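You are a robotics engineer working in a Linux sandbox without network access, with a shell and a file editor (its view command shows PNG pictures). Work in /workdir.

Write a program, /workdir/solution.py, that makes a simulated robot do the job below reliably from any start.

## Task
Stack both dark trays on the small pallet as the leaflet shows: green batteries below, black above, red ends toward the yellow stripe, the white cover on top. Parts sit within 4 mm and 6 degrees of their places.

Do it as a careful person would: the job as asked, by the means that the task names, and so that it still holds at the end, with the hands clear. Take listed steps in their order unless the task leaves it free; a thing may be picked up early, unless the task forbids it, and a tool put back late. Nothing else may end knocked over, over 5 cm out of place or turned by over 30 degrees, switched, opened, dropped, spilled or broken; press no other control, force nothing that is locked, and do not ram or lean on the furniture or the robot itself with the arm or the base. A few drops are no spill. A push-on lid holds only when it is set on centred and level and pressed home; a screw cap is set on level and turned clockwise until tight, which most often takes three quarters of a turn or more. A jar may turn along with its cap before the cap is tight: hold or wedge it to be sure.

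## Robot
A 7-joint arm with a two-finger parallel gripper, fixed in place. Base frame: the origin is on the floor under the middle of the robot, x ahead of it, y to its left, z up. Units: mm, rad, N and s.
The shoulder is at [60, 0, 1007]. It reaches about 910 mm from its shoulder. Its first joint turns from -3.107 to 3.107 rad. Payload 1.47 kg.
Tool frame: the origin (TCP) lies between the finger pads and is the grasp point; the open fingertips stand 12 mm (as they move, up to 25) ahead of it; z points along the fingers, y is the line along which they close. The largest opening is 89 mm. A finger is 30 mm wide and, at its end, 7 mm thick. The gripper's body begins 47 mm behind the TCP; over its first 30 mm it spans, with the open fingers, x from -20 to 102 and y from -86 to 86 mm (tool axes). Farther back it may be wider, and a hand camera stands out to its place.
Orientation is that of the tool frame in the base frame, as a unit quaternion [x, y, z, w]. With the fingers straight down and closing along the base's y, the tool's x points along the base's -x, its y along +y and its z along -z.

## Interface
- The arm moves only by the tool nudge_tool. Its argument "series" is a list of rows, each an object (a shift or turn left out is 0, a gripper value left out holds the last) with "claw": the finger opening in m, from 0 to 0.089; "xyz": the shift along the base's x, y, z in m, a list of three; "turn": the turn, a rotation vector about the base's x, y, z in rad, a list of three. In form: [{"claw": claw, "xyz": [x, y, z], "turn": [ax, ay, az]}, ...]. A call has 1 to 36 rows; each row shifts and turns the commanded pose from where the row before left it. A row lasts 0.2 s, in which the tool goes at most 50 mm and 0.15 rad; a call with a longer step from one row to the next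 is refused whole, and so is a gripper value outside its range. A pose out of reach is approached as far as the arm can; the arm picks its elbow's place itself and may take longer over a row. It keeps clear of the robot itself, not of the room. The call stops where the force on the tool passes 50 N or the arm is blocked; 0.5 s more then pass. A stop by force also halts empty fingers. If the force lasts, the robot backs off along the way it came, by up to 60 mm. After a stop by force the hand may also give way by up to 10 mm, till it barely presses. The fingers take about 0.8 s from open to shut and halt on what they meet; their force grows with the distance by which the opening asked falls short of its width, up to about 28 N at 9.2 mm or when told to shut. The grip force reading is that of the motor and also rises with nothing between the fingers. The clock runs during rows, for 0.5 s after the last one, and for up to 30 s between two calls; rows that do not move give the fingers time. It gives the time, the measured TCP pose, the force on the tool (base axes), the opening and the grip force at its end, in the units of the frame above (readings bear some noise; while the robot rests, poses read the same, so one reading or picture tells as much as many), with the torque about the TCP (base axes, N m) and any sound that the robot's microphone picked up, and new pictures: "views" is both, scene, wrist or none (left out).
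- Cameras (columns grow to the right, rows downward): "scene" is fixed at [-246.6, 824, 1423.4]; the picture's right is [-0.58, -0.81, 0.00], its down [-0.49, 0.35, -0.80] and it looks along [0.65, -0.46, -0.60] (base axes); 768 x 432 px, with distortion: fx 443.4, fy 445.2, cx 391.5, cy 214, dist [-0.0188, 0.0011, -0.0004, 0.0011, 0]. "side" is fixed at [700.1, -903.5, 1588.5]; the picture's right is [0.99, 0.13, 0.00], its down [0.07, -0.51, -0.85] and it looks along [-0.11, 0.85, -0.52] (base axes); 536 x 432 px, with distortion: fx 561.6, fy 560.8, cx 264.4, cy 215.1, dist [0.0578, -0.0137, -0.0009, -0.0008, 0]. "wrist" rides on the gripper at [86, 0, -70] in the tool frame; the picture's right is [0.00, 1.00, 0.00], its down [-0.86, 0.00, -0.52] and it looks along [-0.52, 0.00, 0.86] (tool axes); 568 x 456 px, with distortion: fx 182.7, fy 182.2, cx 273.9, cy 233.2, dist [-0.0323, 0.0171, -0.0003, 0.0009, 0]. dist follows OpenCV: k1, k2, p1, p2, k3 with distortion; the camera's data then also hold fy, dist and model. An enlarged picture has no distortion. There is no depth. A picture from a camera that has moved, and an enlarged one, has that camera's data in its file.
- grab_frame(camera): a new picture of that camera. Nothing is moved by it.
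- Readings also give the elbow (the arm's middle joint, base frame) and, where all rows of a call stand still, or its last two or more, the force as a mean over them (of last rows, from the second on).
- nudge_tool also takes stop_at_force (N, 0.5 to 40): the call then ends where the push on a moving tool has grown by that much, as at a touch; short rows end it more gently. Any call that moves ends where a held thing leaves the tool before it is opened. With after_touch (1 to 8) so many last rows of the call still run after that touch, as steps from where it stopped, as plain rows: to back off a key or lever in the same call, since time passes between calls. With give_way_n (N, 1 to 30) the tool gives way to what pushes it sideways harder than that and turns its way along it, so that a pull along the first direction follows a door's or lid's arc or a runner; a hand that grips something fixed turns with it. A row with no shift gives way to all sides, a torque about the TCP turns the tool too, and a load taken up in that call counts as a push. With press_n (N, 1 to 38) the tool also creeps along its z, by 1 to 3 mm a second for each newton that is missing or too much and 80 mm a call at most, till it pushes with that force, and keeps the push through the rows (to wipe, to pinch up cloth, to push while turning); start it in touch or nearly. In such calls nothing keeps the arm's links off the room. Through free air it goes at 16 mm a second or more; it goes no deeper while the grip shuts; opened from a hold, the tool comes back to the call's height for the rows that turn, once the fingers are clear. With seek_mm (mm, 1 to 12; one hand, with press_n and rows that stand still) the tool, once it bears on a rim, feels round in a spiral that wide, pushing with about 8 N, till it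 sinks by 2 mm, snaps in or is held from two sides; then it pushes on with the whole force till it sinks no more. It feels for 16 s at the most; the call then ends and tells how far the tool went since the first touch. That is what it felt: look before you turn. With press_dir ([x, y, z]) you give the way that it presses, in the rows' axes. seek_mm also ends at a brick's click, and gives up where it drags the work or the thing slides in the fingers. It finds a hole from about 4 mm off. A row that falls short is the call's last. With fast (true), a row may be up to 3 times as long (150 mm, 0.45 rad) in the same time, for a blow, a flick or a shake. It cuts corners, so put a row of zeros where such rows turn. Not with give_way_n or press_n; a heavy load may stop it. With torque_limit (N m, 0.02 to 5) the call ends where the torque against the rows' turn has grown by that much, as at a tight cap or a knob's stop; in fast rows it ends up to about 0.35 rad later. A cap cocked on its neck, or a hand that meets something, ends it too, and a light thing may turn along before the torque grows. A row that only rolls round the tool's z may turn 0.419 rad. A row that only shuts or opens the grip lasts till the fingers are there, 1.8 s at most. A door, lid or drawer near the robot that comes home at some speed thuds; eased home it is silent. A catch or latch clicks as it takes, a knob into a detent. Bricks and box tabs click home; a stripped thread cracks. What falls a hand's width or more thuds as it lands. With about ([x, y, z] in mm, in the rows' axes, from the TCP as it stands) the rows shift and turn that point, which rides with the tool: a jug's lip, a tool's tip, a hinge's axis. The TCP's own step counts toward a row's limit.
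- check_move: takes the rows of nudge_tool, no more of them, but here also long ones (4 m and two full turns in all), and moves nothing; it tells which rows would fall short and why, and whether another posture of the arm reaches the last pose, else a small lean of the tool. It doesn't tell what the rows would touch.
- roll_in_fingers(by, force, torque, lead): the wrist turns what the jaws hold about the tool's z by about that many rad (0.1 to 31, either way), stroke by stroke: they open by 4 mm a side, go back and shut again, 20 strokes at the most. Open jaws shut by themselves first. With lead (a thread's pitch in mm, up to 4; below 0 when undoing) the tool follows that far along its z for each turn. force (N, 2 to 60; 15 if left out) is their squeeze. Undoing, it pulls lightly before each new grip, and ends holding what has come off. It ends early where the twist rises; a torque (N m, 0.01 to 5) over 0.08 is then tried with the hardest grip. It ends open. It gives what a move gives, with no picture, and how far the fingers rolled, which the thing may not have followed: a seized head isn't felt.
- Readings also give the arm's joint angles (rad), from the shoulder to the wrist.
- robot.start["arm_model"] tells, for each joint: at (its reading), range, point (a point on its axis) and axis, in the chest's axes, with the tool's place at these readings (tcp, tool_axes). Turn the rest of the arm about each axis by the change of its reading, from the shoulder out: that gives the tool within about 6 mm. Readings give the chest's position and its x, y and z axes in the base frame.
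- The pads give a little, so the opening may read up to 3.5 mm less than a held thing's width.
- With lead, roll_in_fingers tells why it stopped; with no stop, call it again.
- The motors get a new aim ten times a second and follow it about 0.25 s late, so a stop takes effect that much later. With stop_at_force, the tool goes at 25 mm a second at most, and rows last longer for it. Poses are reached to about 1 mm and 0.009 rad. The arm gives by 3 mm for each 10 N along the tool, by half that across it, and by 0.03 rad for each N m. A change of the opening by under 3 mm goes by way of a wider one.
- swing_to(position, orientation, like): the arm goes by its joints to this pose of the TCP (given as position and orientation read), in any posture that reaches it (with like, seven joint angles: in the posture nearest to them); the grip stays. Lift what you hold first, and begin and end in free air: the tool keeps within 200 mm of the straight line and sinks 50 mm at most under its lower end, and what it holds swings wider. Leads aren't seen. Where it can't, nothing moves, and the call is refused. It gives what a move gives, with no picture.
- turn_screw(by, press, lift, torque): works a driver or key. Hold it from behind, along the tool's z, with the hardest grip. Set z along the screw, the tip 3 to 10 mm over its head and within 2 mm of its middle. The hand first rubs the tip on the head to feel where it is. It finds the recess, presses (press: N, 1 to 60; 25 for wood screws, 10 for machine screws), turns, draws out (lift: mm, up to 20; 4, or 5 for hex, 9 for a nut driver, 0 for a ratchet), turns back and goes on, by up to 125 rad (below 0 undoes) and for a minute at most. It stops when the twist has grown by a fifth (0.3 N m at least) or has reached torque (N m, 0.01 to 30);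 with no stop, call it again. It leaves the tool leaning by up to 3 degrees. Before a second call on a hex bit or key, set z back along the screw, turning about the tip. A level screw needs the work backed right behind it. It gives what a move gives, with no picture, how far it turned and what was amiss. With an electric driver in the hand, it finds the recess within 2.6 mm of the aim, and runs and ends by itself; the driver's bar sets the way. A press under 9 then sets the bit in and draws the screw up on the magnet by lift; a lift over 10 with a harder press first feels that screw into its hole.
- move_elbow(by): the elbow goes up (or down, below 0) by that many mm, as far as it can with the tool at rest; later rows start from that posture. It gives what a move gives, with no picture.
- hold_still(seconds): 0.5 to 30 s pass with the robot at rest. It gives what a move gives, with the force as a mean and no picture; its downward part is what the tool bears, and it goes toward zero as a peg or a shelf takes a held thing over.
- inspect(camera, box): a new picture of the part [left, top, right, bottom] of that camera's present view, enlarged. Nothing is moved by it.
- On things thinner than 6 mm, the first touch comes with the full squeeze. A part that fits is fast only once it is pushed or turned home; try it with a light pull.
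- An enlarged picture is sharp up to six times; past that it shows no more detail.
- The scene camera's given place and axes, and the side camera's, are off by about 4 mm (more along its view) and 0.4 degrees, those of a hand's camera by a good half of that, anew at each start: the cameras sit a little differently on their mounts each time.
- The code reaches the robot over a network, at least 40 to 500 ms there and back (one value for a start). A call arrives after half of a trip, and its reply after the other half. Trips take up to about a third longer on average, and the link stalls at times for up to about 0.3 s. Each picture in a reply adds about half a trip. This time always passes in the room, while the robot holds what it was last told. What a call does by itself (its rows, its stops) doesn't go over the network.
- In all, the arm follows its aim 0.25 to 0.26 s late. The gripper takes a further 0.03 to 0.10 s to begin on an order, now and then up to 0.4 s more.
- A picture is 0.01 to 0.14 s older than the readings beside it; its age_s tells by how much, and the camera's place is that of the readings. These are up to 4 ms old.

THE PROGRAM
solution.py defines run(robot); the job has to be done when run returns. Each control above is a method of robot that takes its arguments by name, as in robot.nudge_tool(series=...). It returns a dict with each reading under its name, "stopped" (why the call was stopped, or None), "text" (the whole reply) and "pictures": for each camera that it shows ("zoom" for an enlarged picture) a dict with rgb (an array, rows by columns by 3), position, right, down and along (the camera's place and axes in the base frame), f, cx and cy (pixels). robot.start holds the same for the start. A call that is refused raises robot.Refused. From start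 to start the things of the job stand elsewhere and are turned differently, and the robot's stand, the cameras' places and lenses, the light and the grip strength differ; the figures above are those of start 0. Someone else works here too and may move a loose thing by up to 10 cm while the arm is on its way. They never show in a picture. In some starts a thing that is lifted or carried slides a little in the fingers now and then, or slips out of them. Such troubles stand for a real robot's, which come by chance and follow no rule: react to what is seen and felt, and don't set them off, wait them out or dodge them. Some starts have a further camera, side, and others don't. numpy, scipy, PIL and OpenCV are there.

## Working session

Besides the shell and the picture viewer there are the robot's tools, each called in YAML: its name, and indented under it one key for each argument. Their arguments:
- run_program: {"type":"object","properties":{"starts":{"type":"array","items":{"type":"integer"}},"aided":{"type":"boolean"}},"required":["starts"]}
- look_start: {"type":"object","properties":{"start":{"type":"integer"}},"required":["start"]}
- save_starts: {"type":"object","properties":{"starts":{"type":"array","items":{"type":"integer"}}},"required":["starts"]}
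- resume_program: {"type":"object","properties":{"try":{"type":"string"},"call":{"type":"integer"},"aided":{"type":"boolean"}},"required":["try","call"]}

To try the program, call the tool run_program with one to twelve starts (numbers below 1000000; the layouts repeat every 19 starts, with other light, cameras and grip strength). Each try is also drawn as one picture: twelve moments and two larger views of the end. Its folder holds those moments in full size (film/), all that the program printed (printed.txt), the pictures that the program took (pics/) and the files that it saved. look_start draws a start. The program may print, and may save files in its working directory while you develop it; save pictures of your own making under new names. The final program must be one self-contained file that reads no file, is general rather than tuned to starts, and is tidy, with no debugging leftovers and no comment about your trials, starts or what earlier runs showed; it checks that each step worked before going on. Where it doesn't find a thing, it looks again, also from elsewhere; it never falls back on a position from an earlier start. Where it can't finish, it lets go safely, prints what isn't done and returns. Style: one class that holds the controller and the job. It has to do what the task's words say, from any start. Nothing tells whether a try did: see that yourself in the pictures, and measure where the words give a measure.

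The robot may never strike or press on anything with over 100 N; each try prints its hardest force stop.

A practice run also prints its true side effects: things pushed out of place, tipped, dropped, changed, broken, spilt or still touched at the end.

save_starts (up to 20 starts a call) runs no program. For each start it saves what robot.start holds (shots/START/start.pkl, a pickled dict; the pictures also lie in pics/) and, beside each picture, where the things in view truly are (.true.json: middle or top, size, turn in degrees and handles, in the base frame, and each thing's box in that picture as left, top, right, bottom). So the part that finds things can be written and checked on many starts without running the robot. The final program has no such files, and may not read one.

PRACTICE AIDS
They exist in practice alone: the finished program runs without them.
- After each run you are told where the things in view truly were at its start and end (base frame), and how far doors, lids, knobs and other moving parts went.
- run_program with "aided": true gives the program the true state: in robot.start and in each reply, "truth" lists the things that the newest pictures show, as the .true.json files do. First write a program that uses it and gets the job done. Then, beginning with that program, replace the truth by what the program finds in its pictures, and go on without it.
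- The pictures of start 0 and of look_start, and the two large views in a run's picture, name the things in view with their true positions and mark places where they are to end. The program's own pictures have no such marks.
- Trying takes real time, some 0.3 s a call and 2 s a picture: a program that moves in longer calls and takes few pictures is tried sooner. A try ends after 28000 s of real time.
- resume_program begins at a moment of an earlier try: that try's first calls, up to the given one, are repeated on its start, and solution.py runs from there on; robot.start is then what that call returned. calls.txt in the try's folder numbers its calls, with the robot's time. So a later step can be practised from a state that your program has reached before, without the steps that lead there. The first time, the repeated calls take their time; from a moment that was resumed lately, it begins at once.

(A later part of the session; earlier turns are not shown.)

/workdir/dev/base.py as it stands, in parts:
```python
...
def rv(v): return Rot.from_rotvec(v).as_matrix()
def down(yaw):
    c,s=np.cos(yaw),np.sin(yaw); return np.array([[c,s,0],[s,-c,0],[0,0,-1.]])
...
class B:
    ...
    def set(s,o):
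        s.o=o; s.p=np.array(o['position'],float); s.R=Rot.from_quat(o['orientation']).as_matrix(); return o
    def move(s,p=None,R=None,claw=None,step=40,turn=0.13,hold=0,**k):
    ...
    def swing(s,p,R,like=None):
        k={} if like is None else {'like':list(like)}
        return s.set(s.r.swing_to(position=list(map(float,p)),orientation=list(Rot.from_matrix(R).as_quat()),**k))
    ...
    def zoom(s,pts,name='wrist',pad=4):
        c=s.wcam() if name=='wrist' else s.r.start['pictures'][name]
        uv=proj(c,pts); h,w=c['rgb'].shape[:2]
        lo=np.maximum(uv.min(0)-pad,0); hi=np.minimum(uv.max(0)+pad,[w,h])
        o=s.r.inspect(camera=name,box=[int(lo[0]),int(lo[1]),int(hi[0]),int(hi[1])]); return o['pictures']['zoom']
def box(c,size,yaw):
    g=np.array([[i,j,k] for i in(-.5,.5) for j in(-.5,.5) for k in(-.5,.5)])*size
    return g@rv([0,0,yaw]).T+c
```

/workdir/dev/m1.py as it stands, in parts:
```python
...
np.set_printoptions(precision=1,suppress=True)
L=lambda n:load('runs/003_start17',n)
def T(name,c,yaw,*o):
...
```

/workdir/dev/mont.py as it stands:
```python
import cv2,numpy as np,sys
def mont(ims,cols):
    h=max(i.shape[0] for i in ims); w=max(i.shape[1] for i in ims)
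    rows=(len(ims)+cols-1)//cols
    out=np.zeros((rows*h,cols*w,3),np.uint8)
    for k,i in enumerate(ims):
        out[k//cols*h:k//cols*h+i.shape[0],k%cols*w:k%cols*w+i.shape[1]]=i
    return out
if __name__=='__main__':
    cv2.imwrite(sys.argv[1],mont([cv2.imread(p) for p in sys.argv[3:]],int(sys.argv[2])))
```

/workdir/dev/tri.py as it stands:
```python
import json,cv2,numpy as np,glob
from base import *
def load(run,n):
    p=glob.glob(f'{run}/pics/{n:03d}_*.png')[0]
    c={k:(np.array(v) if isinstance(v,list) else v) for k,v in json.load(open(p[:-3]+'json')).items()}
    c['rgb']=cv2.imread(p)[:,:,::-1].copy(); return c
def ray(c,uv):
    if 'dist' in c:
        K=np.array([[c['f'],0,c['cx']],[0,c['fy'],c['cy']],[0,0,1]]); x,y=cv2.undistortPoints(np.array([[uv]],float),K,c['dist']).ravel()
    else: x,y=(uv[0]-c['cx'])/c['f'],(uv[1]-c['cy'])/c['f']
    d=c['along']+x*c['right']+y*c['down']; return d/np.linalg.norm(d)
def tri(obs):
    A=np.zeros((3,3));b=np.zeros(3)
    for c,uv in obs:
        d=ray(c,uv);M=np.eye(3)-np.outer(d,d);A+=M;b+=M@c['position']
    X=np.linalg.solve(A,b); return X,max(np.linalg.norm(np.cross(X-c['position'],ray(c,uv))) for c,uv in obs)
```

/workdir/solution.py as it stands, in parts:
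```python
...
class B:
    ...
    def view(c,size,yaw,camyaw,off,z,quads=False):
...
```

```bash
cd /workdir/dev; cat > vis0.py <<'E'
import numpy as np,cv2
from scipy.spatial.transform import Rotation
def rot(v): return Rotation.from_rotvec(v).as_matrix()
def pose(R=None,p=(0,0,0)):
    T=np.eye(4); T[:3,:3]=np.eye(3) if R is None else R; T[:3,3]=p; return T
def flat(x,y,z,yaw): return pose(rot([0,0,yaw]),(x,y,z))
def app(T,P): return P@T[:3,:3].T+T[:3,3]
inv=np.linalg.inv
BENCH=(135,137,120);DARK=(52,50,49);GREEN=(55,150,60);DECK=(45,125,70);YELLOW=(200,170,45);RED=(195,60,52);WHITE=(190,178,170);METAL=(205,195,170);BLACK=(28,28,28)
class Shape:
    def __init__(s,parts,step=3.):
        s.lo=np.array([[min(a) for a in p[:3]] for p in parts],float); s.hi=np.array([[max(a) for a in p[:3]] for p in parts],float)
        s.col=np.array([p[3] for p in parts],float); P=[];N1=[];N2=[];C=[];K=[];E=[]
        I=np.eye(3); e=0
        for k,(lo,hi,p) in enumerate(zip(s.lo,s.hi,parts)):
            for a in range(3):
                b,c=(a+1)%3,(a+2)%3; L=hi[a]-lo[a]; n=int((L-2*p[4]-1)/step)
                if n<1: continue
                t=(lo[a]+hi[a])/2+(np.arange(n)-(n-1)/2)*step
                for sb in(-1,1):
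                    for sc in(-1,1):
                        X=np.zeros((n,3));X[:,a]=t;X[:,b]=hi[b] if sb>0 else lo[b];X[:,c]=hi[c] if sc>0 else lo[c]
                        P.append(X);N1+=[sb*I[b]]*n;N2+=[sc*I[c]]*n;C+=[p[4]]*n;K+=[k]*n;E+=[e]*n;e+=1
        s.P=np.vstack(P);s.n1=np.array(N1);s.n2=np.array(N2);s.bev=np.array(C,float);s.part=np.array(K);s.edge=np.array(E)
    def cast(s,T,o,D):
        o=(o-T[:3,3])@T[:3,:3]; d=D@T[:3,:3]; r=1/np.where(abs(d)<1e-9,1e-9,d)
        a=(s.lo-o)[None]*r[:,None]; b=(s.hi-o)[None]*r[:,None]
        near=np.minimum(a,b); t0=near.max(2); t1=np.maximum(a,b).min(2)
        t0=np.where((t0<=t1)&(t0>0),t0,np.inf); k=t0.argmin(1); i=np.arange(len(D)); ax=near[i,k].argmax(1)
        up=-np.sign(d[i,ax])*T[2,ax]
        return t0[i,k],s.col[k]*(0.5+0.5*np.maximum(up,-0.3))[:,None]
class View:
    def __init__(s,c):
        s.c=c; s.rgb=c['rgb']; s.T0=pose(np.c_[c['right'],c['down'],c['along']],c['position'])
        u,_,v=np.linalg.svd(s.T0[:3,:3]); s.T0[:3,:3]=u@v; s.T=s.T0.copy()
        s.log=cv2.GaussianBlur(np.log(s.rgb.astype(np.float32)+20),(0,0),0.8)
    def project(s,P):
        c=s.c; d=(P-s.T[:3,3])@s.T[:3,:3]; z=np.maximum(d[:,2],1); x=d[:,0]/z; y=d[:,1]/z
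        if 'dist' in c:
            k1,k2,p1,p2,k3=c['dist']; r=x*x+y*y; g=1+r*(k1+r*(k2+r*k3))
            x,y=x*g+2*p1*x*y+p2*(r+2*x*x),y*g+p1*(r+2*y*y)+2*p2*x*y
        return np.c_[c['f']*x+c['cx'],c.get('fy',c['f'])*y+c['cy']]
def edges(view,S,T,others=()):
    o=view.T[:3,3]; R=T[:3,:3]; P=app(T,S.P); n1=S.n1@R.T; n2=S.n2@R.T
    v=P-o; dist=np.linalg.norm(v,axis=1); v/=dist[:,None]
    f1=(n1*v).sum(1)<0; f2=(n2*v).sum(1)<0; uv=view.project(P); h,w=view.rgb.shape[:2]
    i=np.flatnonzero((f1|f2)&(uv[:,0]>4)&(uv[:,0]<w-5)&(uv[:,1]>4)&(uv[:,1]<h-5))
    P,n1,n2,v,dist,f1,f2,bev=[a[i] for a in (P,n1,n2,v,dist,f1,f2,S.bev)]
    t=np.cross(n1,n2); m=np.cross(t,v); m/=np.linalg.norm(m,axis=1)[:,None]+1e-9
    m*=np.where((m*(n1+n2)).sum(1)<0,-1,1)[:,None]
    D=np.vstack([P-o,P+.4*m-o,P-.4*m-o]); D/=np.linalg.norm(D,axis=1)[:,None]
    depth=np.full(len(D),np.inf); col=np.tile(np.array(BENCH,float),(len(D),1))
    for S2,T2 in [(S,T)]+list(others):
        d,c=S2.cast(T2,o,D); k=d<depth; depth[k]=d[k]; col[k]=c[k]
    n=len(P); con=np.log(col[n:2*n]+20)-np.log(col[2*n:]+20); mag=np.linalg.norm(con,axis=1)
    ok=(depth[:n]>dist-.3)&(depth[n:2*n]>dist-2)&(mag>.1)
    sil=f1!=f2
    w1=np.where(sil,(m*n1).sum(1)<(m*n2).sum(1),.5)
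    X=P-bev[:,None]*(w1[:,None]*n1+(1-w1)[:,None]*n2)
    return dict(i=i[ok],X=X[ok],t=t[ok],m=m[ok],con=(con/(mag[:,None]+1e-9))[ok],mag=mag[ok],sil=sil[ok],n1=n1[ok],n2=n2[ok])
def measure(view,E,reach):
    X=E['X']; uv=view.project(X); G=np.stack([(view.project(X+.1*e)-uv)*10 for e in np.eye(3)],2)
    tt=np.einsum('nij,nj->ni',G,E['t']); tt/=np.linalg.norm(tt,axis=1)[:,None]; nn=np.c_[-tt[:,1],tt[:,0]]
    g=np.einsum('ni,nij->nj',nn,G); sg=np.sign((g*E['m']).sum(1)); nn*=sg[:,None]; g*=sg[:,None]
    sc=np.linalg.norm(g,axis=1); K=int(max(3,np.ceil(reach*np.median(sc)))); k=np.arange(-K-1,K+2)
    prof=0
    for a in(-2,0,2):
        q=(uv+a*tt)[:,None]+k[None,:,None]*nn[:,None]
        prof=prof+cv2.remap(view.log,q.astype(np.float32),None,cv2.INTER_LINEAR,borderMode=cv2.BORDER_REPLICATE)/3
    r=np.einsum('nkc,nc->nk',prof[:,2:]-prof[:,:-2],E['con'])
    kk=np.arange(-K,K+1); j=(r*np.exp(-.5*(kk/(K*.8))**2)).argmax(1); j=np.clip(j,1,2*K-1); i=np.arange(len(r))
    a,b,c=r[i,j-1],r[i,j],r[i,j+1]; pk=(b>=a)&(b>=c)&(b>.04)
    off=j-K+np.where(pk,.5*(a-c)/np.minimum(a-2*b+c,-1e-6),0)
    return dict(uv=uv,nn=nn,g=g/sc[:,None],res=off/sc,w=np.where(pk,b/(abs(b)+.15),0),off=off)
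def draw(view,E,M,s=1):
    im=(255*(view.rgb[:,:,::-1]/255.)**.6).astype(np.uint8).copy()
    if s!=1: im=cv2.resize(im,None,fx=s,fy=s)
    for p,n,o,w,r in zip(M['uv'],M['nn'],M['off'],M['w'],M['res']):
        c=(0,0,255) if w==0 else (0,255,0) if abs(r)<.5 else (0,200,255)
        a=((p+.5)*s-.5); cv2.circle(im,tuple(np.round(a*4).astype(int)),3,c,-1,cv2.LINE_AA,2)
        if w>0 and abs(r)>=.5: cv2.line(im,tuple(np.round(a).astype(int)),tuple(np.round(a+n*o*s).astype(int)),c,1)
    return im
E
cat > dims.py <<'E'
from vis0 import *
from tri import load
from mont import mont
import sys
np.set_printoptions(precision=2,suppress=True,linewidth=150)
D=dict(tL=110,tW=65,tH=81,tw=4,leg=25,legy=25,wall=38,floor=11,foot=6,rim=26,pitch=50,pw=16.5,pl=52,pt=1.3,
 pL=130,pW=80,pH=41,cx=110,cy=65,cw=4,cl=25,ch=47,sx=100,sy=70,
 cL=110,cW=65,cz=10,hL=45,hW=7,hH=38,
 bL=48,bW=12.5,lid=52,lid0=45,bl=47.4,bw=11.9,r0=-47,r1=-28,rw=10,rz=58,g0=-27,g1=27,gw=11,gz=58,t0=31,t1=44,tbw=2.5,tz=58)
def shapes(D):
    d=type('d',(),D)
    tray=[((-d.tL,d.tL),(-d.tW,d.tW),(d.foot,d.floor),DARK,.7)]
    for s in(-1,1):
        tray+=[((-d.tL,d.tL),(s*d.tW,s*(d.tW-d.tw)),(d.floor,d.wall),DARK,.7),((s*d.tL,s*(d.tL-d.tw)),(-d.tW,d.tW),(d.floor,d.wall),DARK,.7)]
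        for t in(-1,1):
            tray+=[((s*d.tL,s*(d.tL-d.leg)),(t*d.tW,t*(d.tW-d.tw)),(d.floor,d.tH),DARK,.7),((s*d.tL,s*(d.tL-d.tw)),(t*d.tW,t*(d.tW-d.legy)),(d.floor,d.tH),DARK,.7)]
    for k in(-1.5,-.5,.5,1.5):
        x=k*d.pitch
        for s in(-1,1):
            tray+=[((x+s*d.pw,x+s*(d.pw-d.pt)),(-d.pl,d.pl),(d.floor,d.rim),DARK,0),((x-d.pw,x+d.pw),(s*d.pl,s*(d.pl-d.pt)),(d.floor,d.rim),DARK,0)]
    pal=[((-d.pL,d.pL),(-d.pW,d.pW),(d.pH-14,d.pH),DECK,2.5),((-d.sx,d.sx),(-d.pW-.5,-d.sy),(d.pH-12,d.pH+.4),YELLOW,0)]
    for s in(-1,1):
        for t in(-1,1):
            pal+=[((s*d.cx,s*(d.cx-d.cl)),(t*d.cy,t*(d.cy-d.cw)),(d.pH,d.ch),DECK,.8),((s*d.cx,s*(d.cx-d.cw)),(t*d.cy,t*(d.cy-d.cl)),(d.pH,d.ch),DECK,.8)]
    cov=[((-d.cL,d.cL),(-d.cW,d.cW),(d.cz-4,d.cz),WHITE,.7),((-d.hL,d.hL),(-d.hW,d.hW),(d.cz,d.hH),WHITE,2.5)]
    bat=[((-d.bl,d.bl),(-d.bw,d.bw),(0,d.lid0),DARK,1),((-d.bL,d.bL),(-d.bW,d.bW),(d.lid0,d.lid),DARK,.8),((d.r0,d.r1),(-d.rw,d.rw),(d.lid,d.rz),RED,1),((d.g0,d.g1),(-d.gw,d.gw),(d.lid,d.gz),DARK,1),((d.t0,d.t1),(-d.tbw,d.tbw),(d.tz-2,d.tz),METAL,.3)]
    return [Shape(p) for p in(tray,pal,cov,bat)]
run='runs/003_start17'
groups=[[2,3,4,5,6,10,11,12,13,14,17,18,19,20,21,24],[26,27,28,29,30,33,34,35,36,37,40],[42,44,47],[49,52,54]]
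Ts=[flat(553,-273,740,np.radians(-87)),flat(525,50,740,np.radians(-90)),flat(341,40,740,np.radians(-85)),flat(505,-450,740,np.radians(93))]
V=[[View(load(run,n)) for n in g] for g in groups]
mount=np.eye(4); keys=list(D); D0=dict(D)
fixed=['tH','foot','floor','hH','rz','lid0']
for it,reach in enumerate([6,5,4,3,3,2,2,1.5,1.5,1.2,1.2,1.2]):
    S=shapes(D); dS=[]
    for k in keys:
        D2=dict(D);D2[k]+=.01; dS.append([((b.lo-a.lo)/.01,(b.hi-a.hi)/.01) for a,b in zip(S,shapes(D2))])
    n=6+4*4+len(keys); A=np.zeros((n,n)); b=np.zeros(n); ims=[]; st=[]
    for gi in range(4):
        for v in V[gi]:
            v.T=v.T0@mount; E=edges(v,S[gi],Ts[gi]); M=measure(v,E,reach); g=M['g']; X=E['X']; J=np.zeros((len(X),n)); Rc=v.T[:3,:3]
            J[:,:3]=-g@Rc; J[:,3:6]=-np.cross(X-v.T[:3,3],g)@Rc/200
            J[:,6+4*gi:9+4*gi]=g; J[:,9+4*gi]=np.cross(X-Ts[gi][:3,3],g)[:,2]/100
            i=E['i']; part=S[gi].part[i]; gl=g@Ts[gi][:3,:3]; nl=S[gi].n1[i]+S[gi].n2[i]
            for kk in range(len(keys)):
                dl,dh=dS[kk][gi]; J[:,22+kk]=(gl*np.where(nl>0,dh[part],np.where(nl<0,dl[part],0))).sum(1)
            w=M['w']/(1+(M['res']/(reach/4))**2)**2*np.where(E['sil'],1,.5)
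            A+=J.T@(J*w[:,None]); b+=J.T@(w*M['res']); st.append(np.median(abs(M['res'][M['w']>0])))
            if it==11: ims.append(draw(v,E,M))
    pr=np.r_[[.01]*6,[.001,.001,1e5,.001]*4,[1e6 if (it<3 or k in fixed) else 1 for k in keys]]
    x=np.linalg.solve(A+np.diag(pr),b)
    mount=mount@pose(rot(x[3:6]/200),x[:3])
    for gi in range(4):
        q=x[6+4*gi:10+4*gi]; Ts[gi][:3,3]+=q[:3]; Ts[gi][:3,:3]=rot([0,0,q[3]/100])@Ts[gi][:3,:3]
    for kk,k in enumerate(keys): D[k]+=x[22+kk]
print(np.array(st)); print('mount',mount[:3,3],np.degrees(Rotation.from_matrix(mount[:3,:3]).as_rotvec()))
for T in Ts: print(T[:3,3],np.degrees(np.arctan2(T[1,0],T[0,0])))
print({k:round(float(v),2) for k,v in D.items()})
cv2.imwrite('v/a.png',mont([ims[i] for i in(0,4,5,9,12,15)],3)); cv2.imwrite('v/b.png',mont([ims[i] for i in(16,17,23,27,28,29,30,31,32)],3))
E
time python3 dims.py
```

```text
[0.31 0.25 0.2  0.47 0.26 0.39 0.26 0.41 0.47 0.52 0.39 0.19 0.19 0.21 0.2  0.34 0.09 0.08 0.09 0.14 0.11 0.08 0.09 0.12 0.07 0.2  0.09 0.07 0.09
 0.1  0.02 0.09 0.09]
mount [-0.71  0.07  5.  ] [-0.15  0.11  0.17]
[ 553.56 -273.74  740.  ] -87.5593273863162
[526.15  48.91 740.  ] -90.09191467478713
[341.91  38.75 740.  ] -85.31966928066352
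[ 505.52 -450.97  740.  ] 92.61843168751378
{'tL': 109.71, 'tW': 65.16, 'tH': 81.0, 'tw': 3.68, 'leg': 25.41, 'legy': 23.83, 'wall': 37.08, 'floor': 11.0, 'foot': 6.0, 'rim': 26.66, 'pitch': 49.82, 'pw': 16.71, 'pl': 51.92, 'pt': 1.89, 'pL': 129.92, 'pW': 79.53, 'pH': 39.97, 'cx': 110.7, 'cy': 65.55, 'cw': 4.61, 'cl': 24.89, 'ch': 46.79, 'sx': 98.63, 'sy': 71.06, 'cL': 109.93, 'cW': 64.78, 'cz': 12.31, 'hL': 44.05, 'hW': 8.51, 'hH': 38.0, 'bL': 47.83, 'bW': 12.42, 'lid': 52.9, 'lid0': 45.0, 'bl': 47.29, 'bw': 11.26, 'r0': -47.06, 'r1': -27.72, 'rw': 10.69, 'rz': 58.0, 'g0': -27.71, 'g1': 26.91, 'gw': 11.39, 'gz': 58.3, 't0': 30.97, 't1': 44.01, 'tbw': 2.43, 'tz': 57.91}
real	0m19.319s
user	0m27.931s
sys	0m1.123s
```

View /workdir/v/a.png

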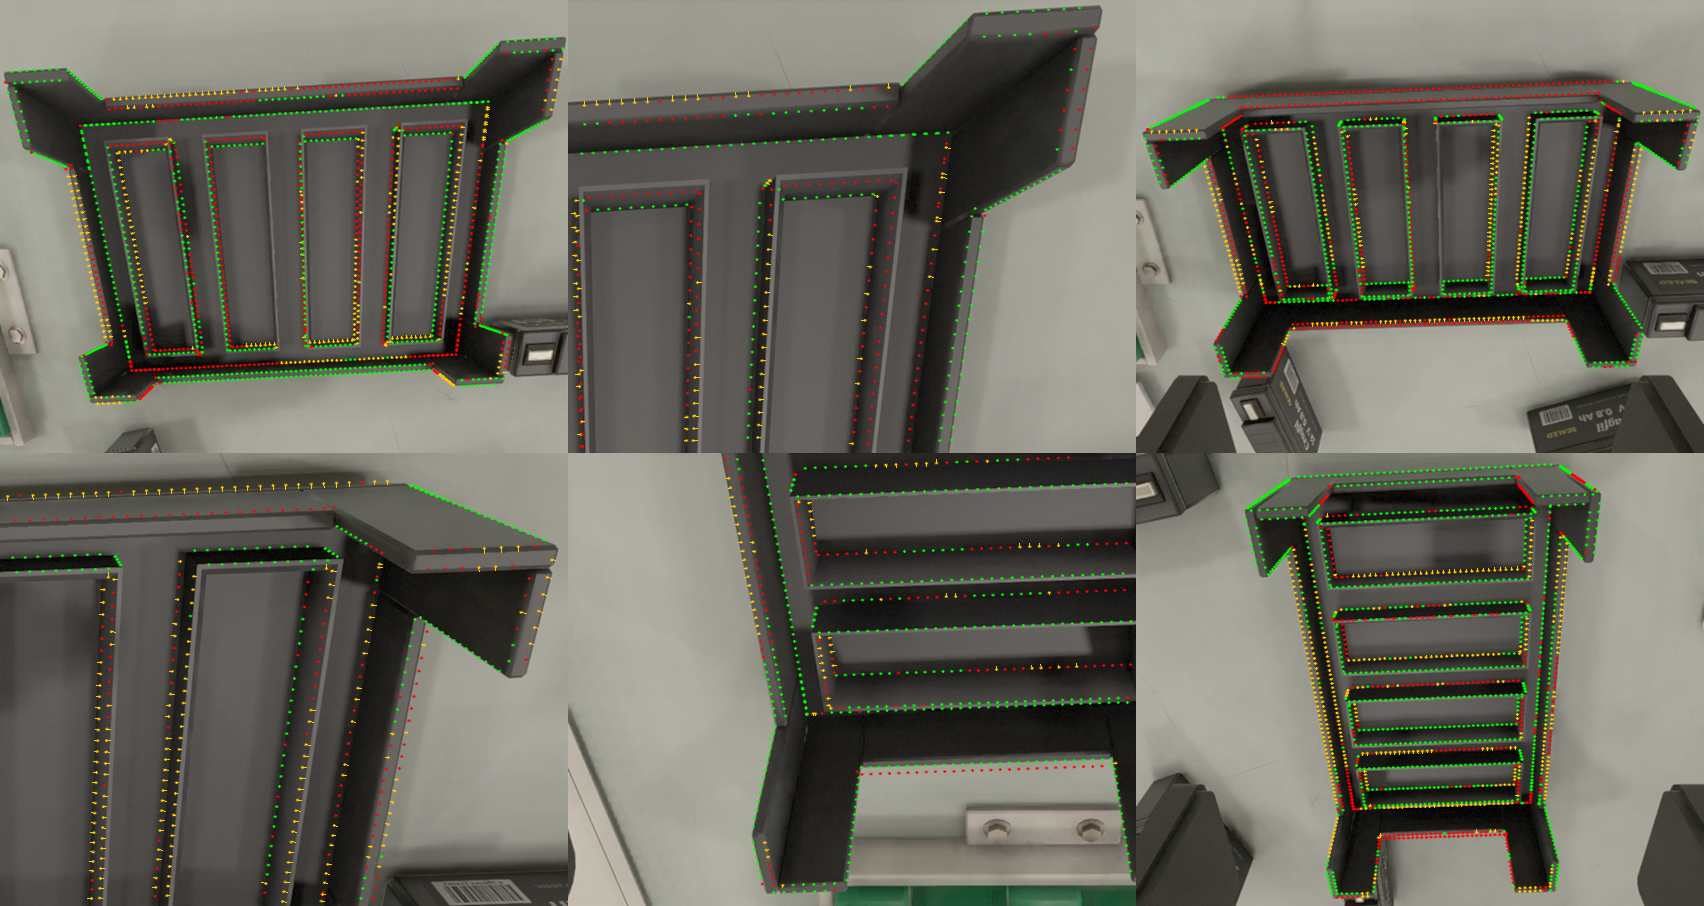

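View /workdir/v/b.png

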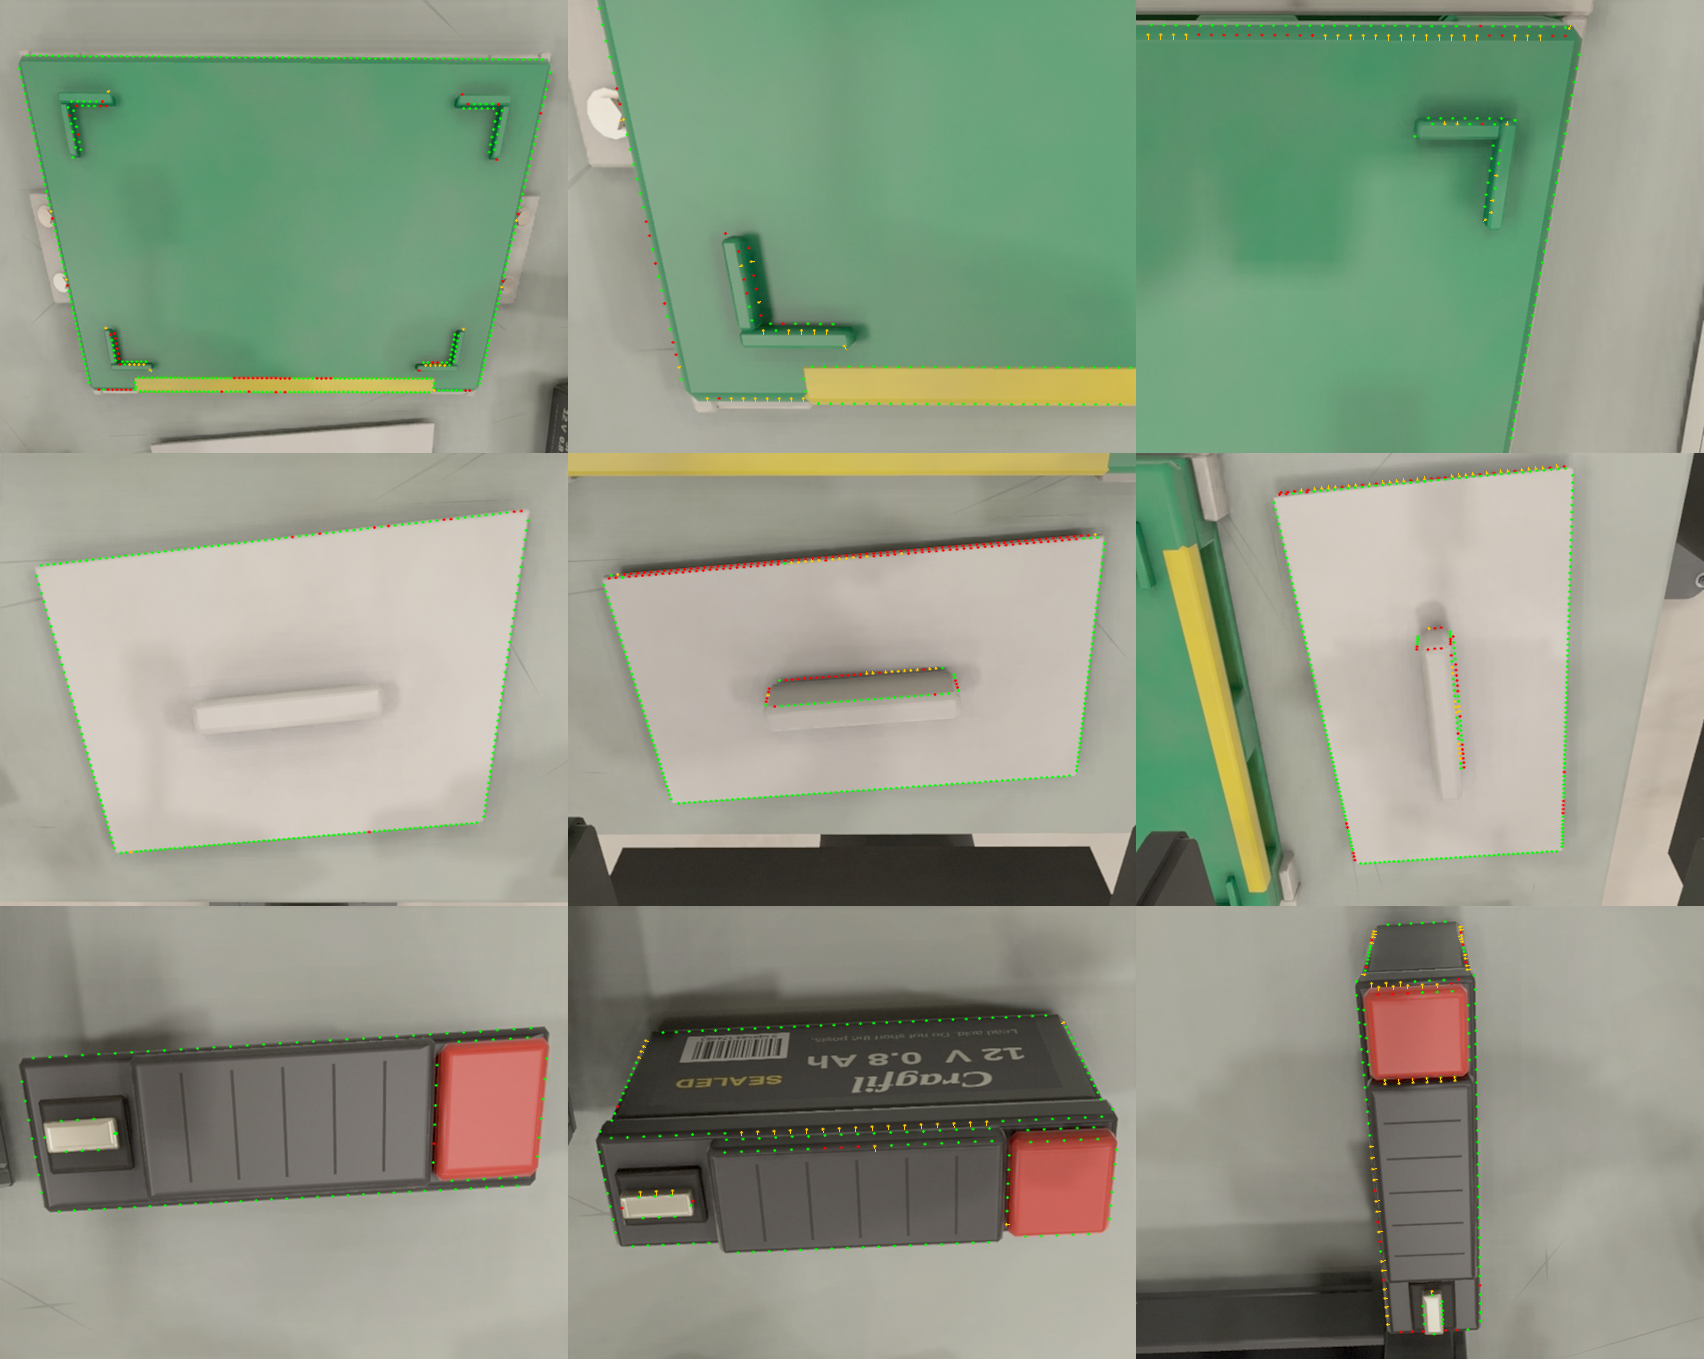

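```bash
cd /workdir/dev; python3 - <<'E'
s=open('dims.py').read()
s=s.replace("wall=38,floor=11,foot=6,rim=26,","wall=38,floor=11,foot=6,rim=26,wL=109.3,wW=64.3,wt=3.6,fw=13.3,fl=48.8,")
s=s.replace("tray+=[((-d.tL,d.tL),(s*d.tW,s*(d.tW-d.tw)),(d.floor,d.wall),DARK,.7),((s*d.tL,s*(d.tL-d.tw)),(-d.tW,d.tW),(d.floor,d.wall),DARK,.7)]",
"tray+=[((-d.wL,d.wL),(s*d.wW,s*(d.wW-d.wt)),(d.floor,d.wall),DARK,.7),((s*d.wL,s*(d.wL-d.wt)),(-d.wW,d.wW),(d.floor,d.wall),DARK,.7)]")
s=s.replace("""(d.floor,d.rim),DARK,0),((x-d.pw,x+d.pw),(s*d.pl,s*(d.pl-d.pt)),(d.floor,d.rim),DARK,0)]""",
"""(d.floor,d.rim),RIM,0),((x-d.pw,x+d.pw),(s*d.pl,s*(d.pl-d.pt)),(d.floor,d.rim),RIM,0)]
        tray+=[((x-d.pw+.2,x+d.pw-.2),(-d.pl+.2,d.pl-.2),(d.floor,d.floor+.05),(33,33,33),0),((x-d.fw,x+d.fw),(-d.fl,d.fl),(d.floor,d.floor+.1),DARK,0)]""")
s=s.replace("def shapes","RIM=(66,64,63)\ndef shapes").replace("fixed=['tH','foot','floor','hH','rz','lid0']","fixed=['tH','hH','rz','lid0']").replace('cz=10','cz=12').replace('d.cz-4','d.cz-2.5').replace('(d.pH-14,d.pH),DECK,2.5','(d.pH-14,d.pH),DECK,2')
open('dims.py','w').write(s)
E
python3 dims.py
```

```text
[0.12 0.14 0.11 0.13 0.11 0.13 0.14 0.12 0.15 0.1  0.16 0.07 0.05 0.09 0.06 0.14 0.09 0.17 0.05 0.2  0.03 0.06 0.08 0.14 0.16 0.22 0.23 0.06 0.08
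 0.05 0.03 0.09 0.14]
mount [-0.55 -0.53  5.39] [-0.23  0.06  0.03]
[ 553.66 -273.75  740.  ] -87.45054633801956
[525.95  49.47 740.  ] -89.989589342297
[341.91  39.07 740.  ] -85.19383904251265
[ 505.53 -450.99  740.  ] 92.68666526334974
{'tL': 109.89, 'tW': 64.88, 'tH': 81.0, 'tw': 3.89, 'leg': 25.59, 'legy': 23.55, 'wall': 39.98, 'floor': 12.51, 'foot': 7.52, 'rim': 26.01, 'wL': 107.49, 'wW': 64.9, 'wt': 3.91, 'fw': 13.2, 'fl': 48.9, 'pitch': 50.0, 'pw': 16.67, 'pl': 52.07, 'pt': 1.33, 'pL': 129.31, 'pW': 79.2, 'pH': 40.27, 'cx': 110.27, 'cy': 65.32, 'cw': 4.58, 'cl': 24.58, 'ch': 47.26, 'sx': 98.47, 'sy': 70.73, 'cL': 109.75, 'cW': 64.71, 'cz': 12.14, 'hL': 44.33, 'hW': 8.09, 'hH': 38.0, 'bL': 47.92, 'bW': 12.4, 'lid': 52.61, 'lid0': 45.0, 'bl': 47.31, 'bw': 11.45, 'r0': -46.76, 'r1': -28.11, 'rw': 10.65, 'rz': 58.0, 'g0': -27.25, 'g1': 27.05, 'gw': 11.54, 'gz': 57.55, 't0': 31.23, 't1': 44.07, 'tbw': 2.42, 'tz': 57.45}
```

View /workdir/v/a.png

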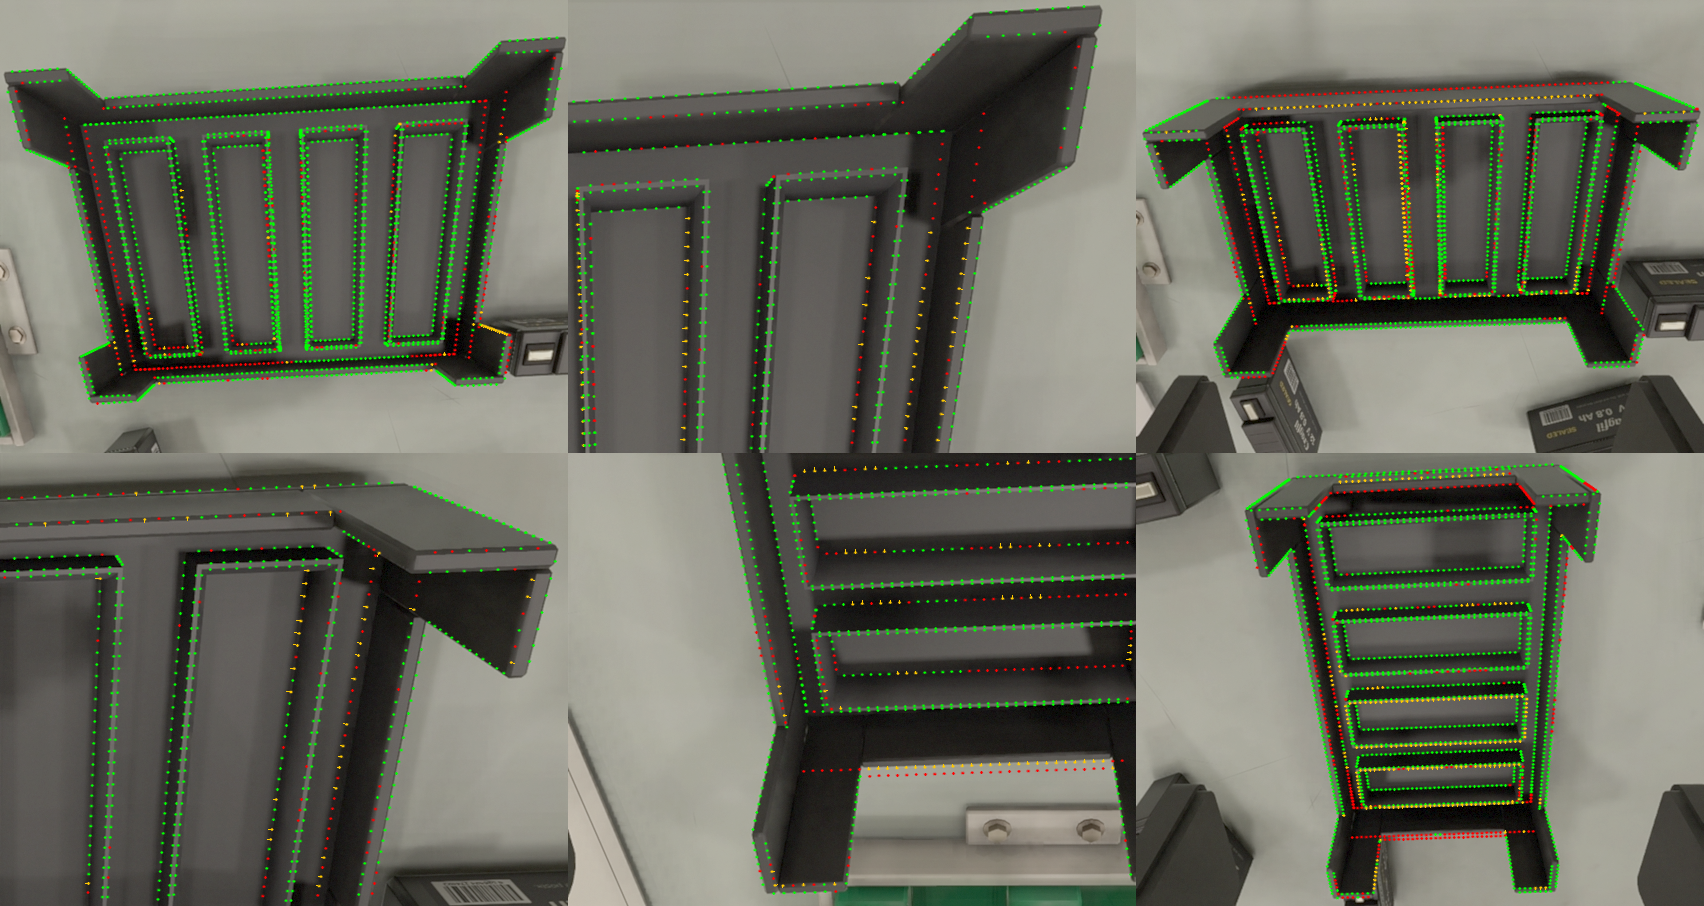

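```bash
cd /workdir/dev; python3 - <<'E'
s=open('dims.py').read()
s=s.replace("wall=38,floor=11,foot=6,rim=26,wL=109.3,wW=64.3,wt=3.6","wall=40,wall2=35,floor=12,foot=7,rim=26,wL=110,wW=65,wt=4")
s=s.replace("(-d.wW,d.wW),(d.floor,d.wall),DARK","(-d.wW,d.wW),(d.floor,d.wall2),DARK")
open('dims.py','w').write(s)
E
python3 dims.py
cd ..; cat dev/base.py > solution.py; cat >> solution.py <<'E'
def run(robot):
    b=B(robot); rad=np.radians
    def show(tag): print(tag,b.o['position'],b.o['orientation'],b.o['wrist_force'],b.o['torque'],b.o['width'],b.o['grasp_force'],b.o['clock'],b.o['stopped'],flush=True)
    hb=lambda:box(b.p+[0,0,35],np.array([130,130,130]),0)
    sd=robot.start['pictures']['side']
    p=np.array([600,-520,900.]); d=sd['position']-p; yaw=np.arctan2(d[1],d[0])+np.pi
    b.swing(p,down(yaw)); show('swing')
    for i in range(2): b.move(p,down(yaw)); show('again')
    for w in (89,37,0):
        b.move(claw=w,hold=3); b.zoom(hb(),'side'); show('w')
    b.move(p,down(yaw-np.pi/2),claw=37); b.zoom(box(b.p+[0,0,70],np.array([160,160,200]),0),'side'); show('turned')
    b.move([620,-460,790],down(0))
    for w in (89,60,37,20,0):
        b.move([620,-460,775],claw=w,hold=4); show('above')
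        b.move([620,-460,745],step=2,stop_at_force=3); show('touch %d'%w)
    print(b.o['text'])
    b.move([620,-460,900])
    b.move([553.6,-273.7,880],down(rad(2.55)),claw=89,hold=3); show('over')
    b.move([553.6,-273.7,800],down(rad(2.55))); show('over')
    b.move([553.6,-273.7,800],down(rad(2.55)),views='wrist'); show('over')
    b.move([553.6,-273.7,760],step=4,stop_at_force=4,views='wrist'); show('down')
    b.move(b.p+[0,0,4]); robot.hold_still(seconds=1)
    b.move(claw=0,hold=2); show('shut')
    b.move(b.p+[0,0,80],step=20,views='wrist'); show('lift')
    b.set(robot.hold_still(seconds=1)); show('held')
    b.zoom(box(b.p,np.array([240,240,100]),0),'side')
    b.move(b.p+[0,0,200]); b.zoom(box(b.p,np.array([240,240,100]),0),'side')
    b.move(R=rv([0.5,0,0])@b.R); b.zoom(box(b.p,np.array([240,240,100]),0),'side'); b.set(robot.hold_still(seconds=1)); show('tilted')
    b.move(R=rv([0.5,0,0])@b.R); b.zoom(box(b.p,np.array([240,240,100]),0),'side'); b.set(robot.hold_still(seconds=1)); show('tilted')
    b.move(R=down(rad(2.55)),views='wrist')
    b.move([553.6,-273.7,785]); b.move([553.6,-273.7,760],step=4,stop_at_force=4); show('set')
    b.move(claw=89,hold=3); b.move([553.6,-273.7,900])
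E
```

```text
[0.11 0.08 0.07 0.1  0.09 0.13 0.1  0.09 0.16 0.09 0.17 0.07 0.06 0.08 0.06 0.14 0.09 0.18 0.09 0.2  0.03 0.06 0.08 0.15 0.17 0.23 0.23 0.06 0.08
 0.06 0.03 0.08 0.15]
mount [-0.54 -0.54  5.39] [-0.24  0.06  0.03]
[ 553.66 -273.75  740.  ] -87.4454778538792
[525.94  49.49 740.  ] -89.98538825440636
[341.91  39.08 740.  ] -85.18936575239415
[ 505.53 -450.99  740.  ] 92.68879432692133
{'tL': 109.89, 'tW': 64.88, 'tH': 81.0, 'tw': 3.9, 'leg': 25.59, 'legy': 23.55, 'wall': 40.17, 'wall2': 34.34, 'floor': 12.43, 'foot': 7.58, 'rim': 26.03, 'wL': 109.76, 'wW': 64.87, 'wt': 3.89, 'fw': 13.23, 'fl': 48.92, 'pitch': 50.0, 'pw': 16.67, 'pl': 52.06, 'pt': 1.32, 'pL': 129.29, 'pW': 79.18, 'pH': 40.32, 'cx': 110.28, 'cy': 65.35, 'cw': 4.62, 'cl': 24.31, 'ch': 47.33, 'sx': 98.46, 'sy': 70.71, 'cL': 109.75, 'cW': 64.71, 'cz': 12.16, 'hL': 44.33, 'hW': 8.11, 'hH': 38.0, 'bL': 47.92, 'bW': 12.39, 'lid': 52.64, 'lid0': 45.0, 'bl': 47.31, 'bw': 11.46, 'r0': -46.75, 'r1': -28.11, 'rw': 10.65, 'rz': 58.0, 'g0': -27.25, 'g1': 26.98, 'gw': 11.57, 'gz': 57.5, 't0': 31.19, 't1': 44.11, 'tbw': 2.43, 'tz': 57.37}
```

run_program:
  starts: [17]
  aided: true

```text
start 17: the program crashed; ended at 0 s after 1 calls; force stops 0; side effects: none; picture: runs/004_start17/film.png
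truly, at the start (base frame, mm): dark pocket tray middle [709.0, 373.0, 780.0], turned 106.0 degrees; slim green battery middle [376.0, 340.0, 769.0], turned -121.0 degrees; slim green battery middle [333.0, 250.0, 769.0], turned 15.0 degrees; slim green battery middle [299.0, 484.0, 769.0], turned 135.0 degrees; slim green battery middle [434.0, 463.0, 769.0], turned 132.0 degrees; dark pocket tray middle [553.0, -273.0, 780.0], turned -87.0 degrees; slim black battery middle [397.0, -171.0, 769.0], turned 11.0 degrees; slim black battery middle [252.0, -222.0, 769.0], turned 82.0 degrees; slim black battery middle [505.0, -450.0, 769.0], turned 93.0 degrees; slim black battery middle [385.0, -404.0, 769.0], turned 112.0 degrees; stack cover middle [341.0, 40.0, 759.0], turned -85.0 degrees; small pallet middle [525.0, 50.0, 763.0], turned -90.0 degrees; leaflet middle [780.0, -29.0, 873.0], turned -84.0 degrees
truly, at the end (base frame, mm): dark pocket tray middle [709.0, 373.0, 780.0], turned 106.0 degrees; slim green battery middle [376.0, 340.0, 769.0], turned -121.0 degrees; slim green battery middle [333.0, 250.0, 769.0], turned 15.0 degrees; slim green battery middle [299.0, 484.0, 769.0], turned 135.0 degrees; slim green battery middle [434.0, 463.0, 769.0], turned 132.0 degrees; dark pocket tray middle [553.0, -273.0, 780.0], turned -87.0 degrees; slim black battery middle [397.0, -171.0, 769.0], turned 11.0 degrees; slim black battery middle [252.0, -222.0, 769.0], turned 82.0 degrees; slim black battery middle [505.0, -450.0, 769.0], turned 93.0 degrees; slim black battery middle [385.0, -404.0, 769.0], turned 112.0 degrees; stack cover middle [341.0, 40.0, 759.0], turned -85.0 degrees; small pallet middle [525.0, 50.0, 763.0], turned -90.0 degrees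; leaflet middle [780.0, -29.0, 873.0], turned -84.0 degrees
Traceback (most recent call last):
  File "solution.py", line 50, in run
    b.swing(p,down(yaw)); show('swing')
    ~~~~~~~^^^^^^^^^^^^^
  File "solution.py", line 33, in swing
    return s.set(s.r.swing_to(position=list(map(float,p)),orientation=list(Rot.from_matrix(R).as_quat()),**k))
                 ~~~~~~~~~~~~^^^^^^^^^^^^^^^^^^^^^^^^^^^^^^^^^^^^^^^^^^^^^^^^^^^^^^^^^^^^^^^^^^^^^^^^^^^^^^^^
Refused: it found no way there; nothing moved
```

```bash
cd /workdir; sed -i 's/\[600,-520,900.\]/[500,-430,900.]/; s/\[620,-460,/[570,-485,/g; s/b.move(\[570,-485,790\],down(0))/b.move([570,-485,900],down(0))/' solution.py
```

```text
(no output)
```

run_program:
  starts: [17]
  aided: true

```text
start 17: the program ran to its end; ended at 79 s after 46 calls; force stops 0; side effects: none; picture: runs/005_start17/film.png
truly, at the start (base frame, mm): dark pocket tray middle [709.0, 373.0, 780.0], turned 106.0 degrees; slim green battery middle [376.0, 340.0, 769.0], turned -121.0 degrees; slim green battery middle [333.0, 250.0, 769.0], turned 15.0 degrees; slim green battery middle [299.0, 484.0, 769.0], turned 135.0 degrees; slim green battery middle [434.0, 463.0, 769.0], turned 132.0 degrees; dark pocket tray middle [553.0, -273.0, 780.0], turned -87.0 degrees; slim black battery middle [397.0, -171.0, 769.0], turned 11.0 degrees; slim black battery middle [252.0, -222.0, 769.0], turned 82.0 degrees; slim black battery middle [505.0, -450.0, 769.0], turned 93.0 degrees; slim black battery middle [385.0, -404.0, 769.0], turned 112.0 degrees; stack cover middle [341.0, 40.0, 759.0], turned -85.0 degrees; small pallet middle [525.0, 50.0, 763.0], turned -90.0 degrees; leaflet middle [780.0,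 -29.0, 873.0], turned -84.0 degrees
truly, at the end (base frame, mm): dark pocket tray middle [709.0, 373.0, 780.0], turned 106.0 degrees; slim green battery middle [376.0, 340.0, 769.0], turned -121.0 degrees; slim green battery middle [333.0, 250.0, 769.0], turned 15.0 degrees; slim green battery middle [299.0, 484.0, 769.0], turned 135.0 degrees; slim green battery middle [434.0, 463.0, 769.0], turned 132.0 degrees; dark pocket tray middle [554.0, -274.0, 780.0], turned -88.0 degrees; slim black battery middle [397.0, -171.0, 769.0], turned 11.0 degrees; slim black battery middle [252.0, -222.0, 769.0], turned 82.0 degrees; slim black battery middle [505.0, -450.0, 769.0], turned 93.0 degrees; slim black battery middle [385.0, -404.0, 769.0], turned 112.0 degrees; stack cover middle [341.0, 40.0, 759.0], turned -85.0 degrees; leaflet middle [780.0, -29.0, 873.0], turned -84.0 degrees; small pallet middle [525.0, 50.0, 763.0], turned -90.0 degrees; calculator middle [830.0, -430.0, 750.0], turned -98.0 degrees
3, 0.0, 0.0] [0.6, 0.3, 0.5] [0.02, 0.03, -0.01] 0.1 22.5 41.6 stopped in row 8: the force on the tool changed by as much as was asked; the commanded pose now lies on the row's line, as far along as the tool got
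clock: 41.6
position: [570.9, -485.2, 764.3]
orientation: [1.0, 0.003, 0.0, 0.0]
wrist_force: [0.6, 0.3, 0.5]
torque: [0.02, 0.03, -0.01]
width: 0.1
grasp_force: 22.5
joint angles: [-0.482, 1.208, -0.635, 0.871, 0.634, 1.216, -0.993]
elbow: [302.1, -161.7, 1074.4]
joints allow a turn about the tool's z of: [4.189, -2.269]
chest position: [0.1, 0.1, 1007.0]
chest axes: [[1.0, 0.0, 0.0], [0.0, 1.0, 0.0], [0.0, 0.0, 1.0]]
stopped in row 8: the force on the tool changed by as much as was asked; the commanded pose now lies on the row's line, as far along as the tool got
over [556.8, -274.8, 878.7] [1.0, 0.022, 0.0, 0.0] [-0.2, 0.1, -0.8] [-0.03, 0.02, -0.01] 88.3 0.1 45.9 None
over [554.5, -272.9, 800.5] [1.0, 0.022, -0.001, 0.0] [0.1, 0.2, -0.1] [-0.03, 0.03, 0.02] 88.3 0.0 47.0 None
over [552.9, -273.3, 799.7] [1.0, 0.022, 0.0, 0.0] [0.2, -0.1, 0.4] [-0.02, 0.01, -0.01] 88.3 0.0 48.0 None
stopped stopped in row 9: the force on the tool changed by as much as was asked; the commanded pose now lies on the row's line, as far along as the tool got
down [553.3, -273.7, 769.7] [1.0, 0.022, -0.001, 0.001] [0.7, -0.7, -0.1] [0.0, -0.04, 0.01] 88.3 0.0 50.7 stopped in row 9: the force on the tool changed by as much as was asked; the commanded pose now lies on the row's line, as far along as the tool got
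shut [553.7, -274.9, 774.6] [1.0, 0.023, 0.0, 0.0] [-0.5, 1.2, 0.6] [-0.15, -0.15, 0.01] 82.6 28.0 55.3 None
lift [552.8, -273.3, 853.1] [1.0, 0.023, -0.001, 0.0] [0.3, 0.5, -2.6] [0.02, 0.01, -0.04] 82.6 27.9 56.9 None
held [552.9, -273.7, 853.3] [1.0, 0.023, 0.0, 0.0] [-0.5, -0.2, -2.9] [0.0, 0.03, -0.01] 82.6 27.8 59.0 None
tilted [553.7, -274.2, 1053.9] [0.969, 0.022, 0.002, -0.245] [0.3, 0.2, -2.5] [0.01, -0.01, 0.0] 82.6 27.2 65.4 None
tilted [553.0, -274.0, 1053.3] [0.925, 0.021, 0.009, -0.379] [-0.3, 0.4, -3.2] [-0.04, -0.01, -0.01] 82.6 27.5 69.0 None
stopped stopped in row 5: the force on the tool changed by as much as was asked; the commanded pose now lies on the row's line, as far along as the tool got
set [553.9, -274.1, 774.8] [1.0, 0.021, 0.0, 0.0] [0.5, 1.0, -2.1] [-0.04, -0.05, 0.01] 82.6 27.4 75.2 stopped in row 5: the force on the tool changed by as much as was asked; the commanded pose now lies on the row's line, as far along as the tool got
```

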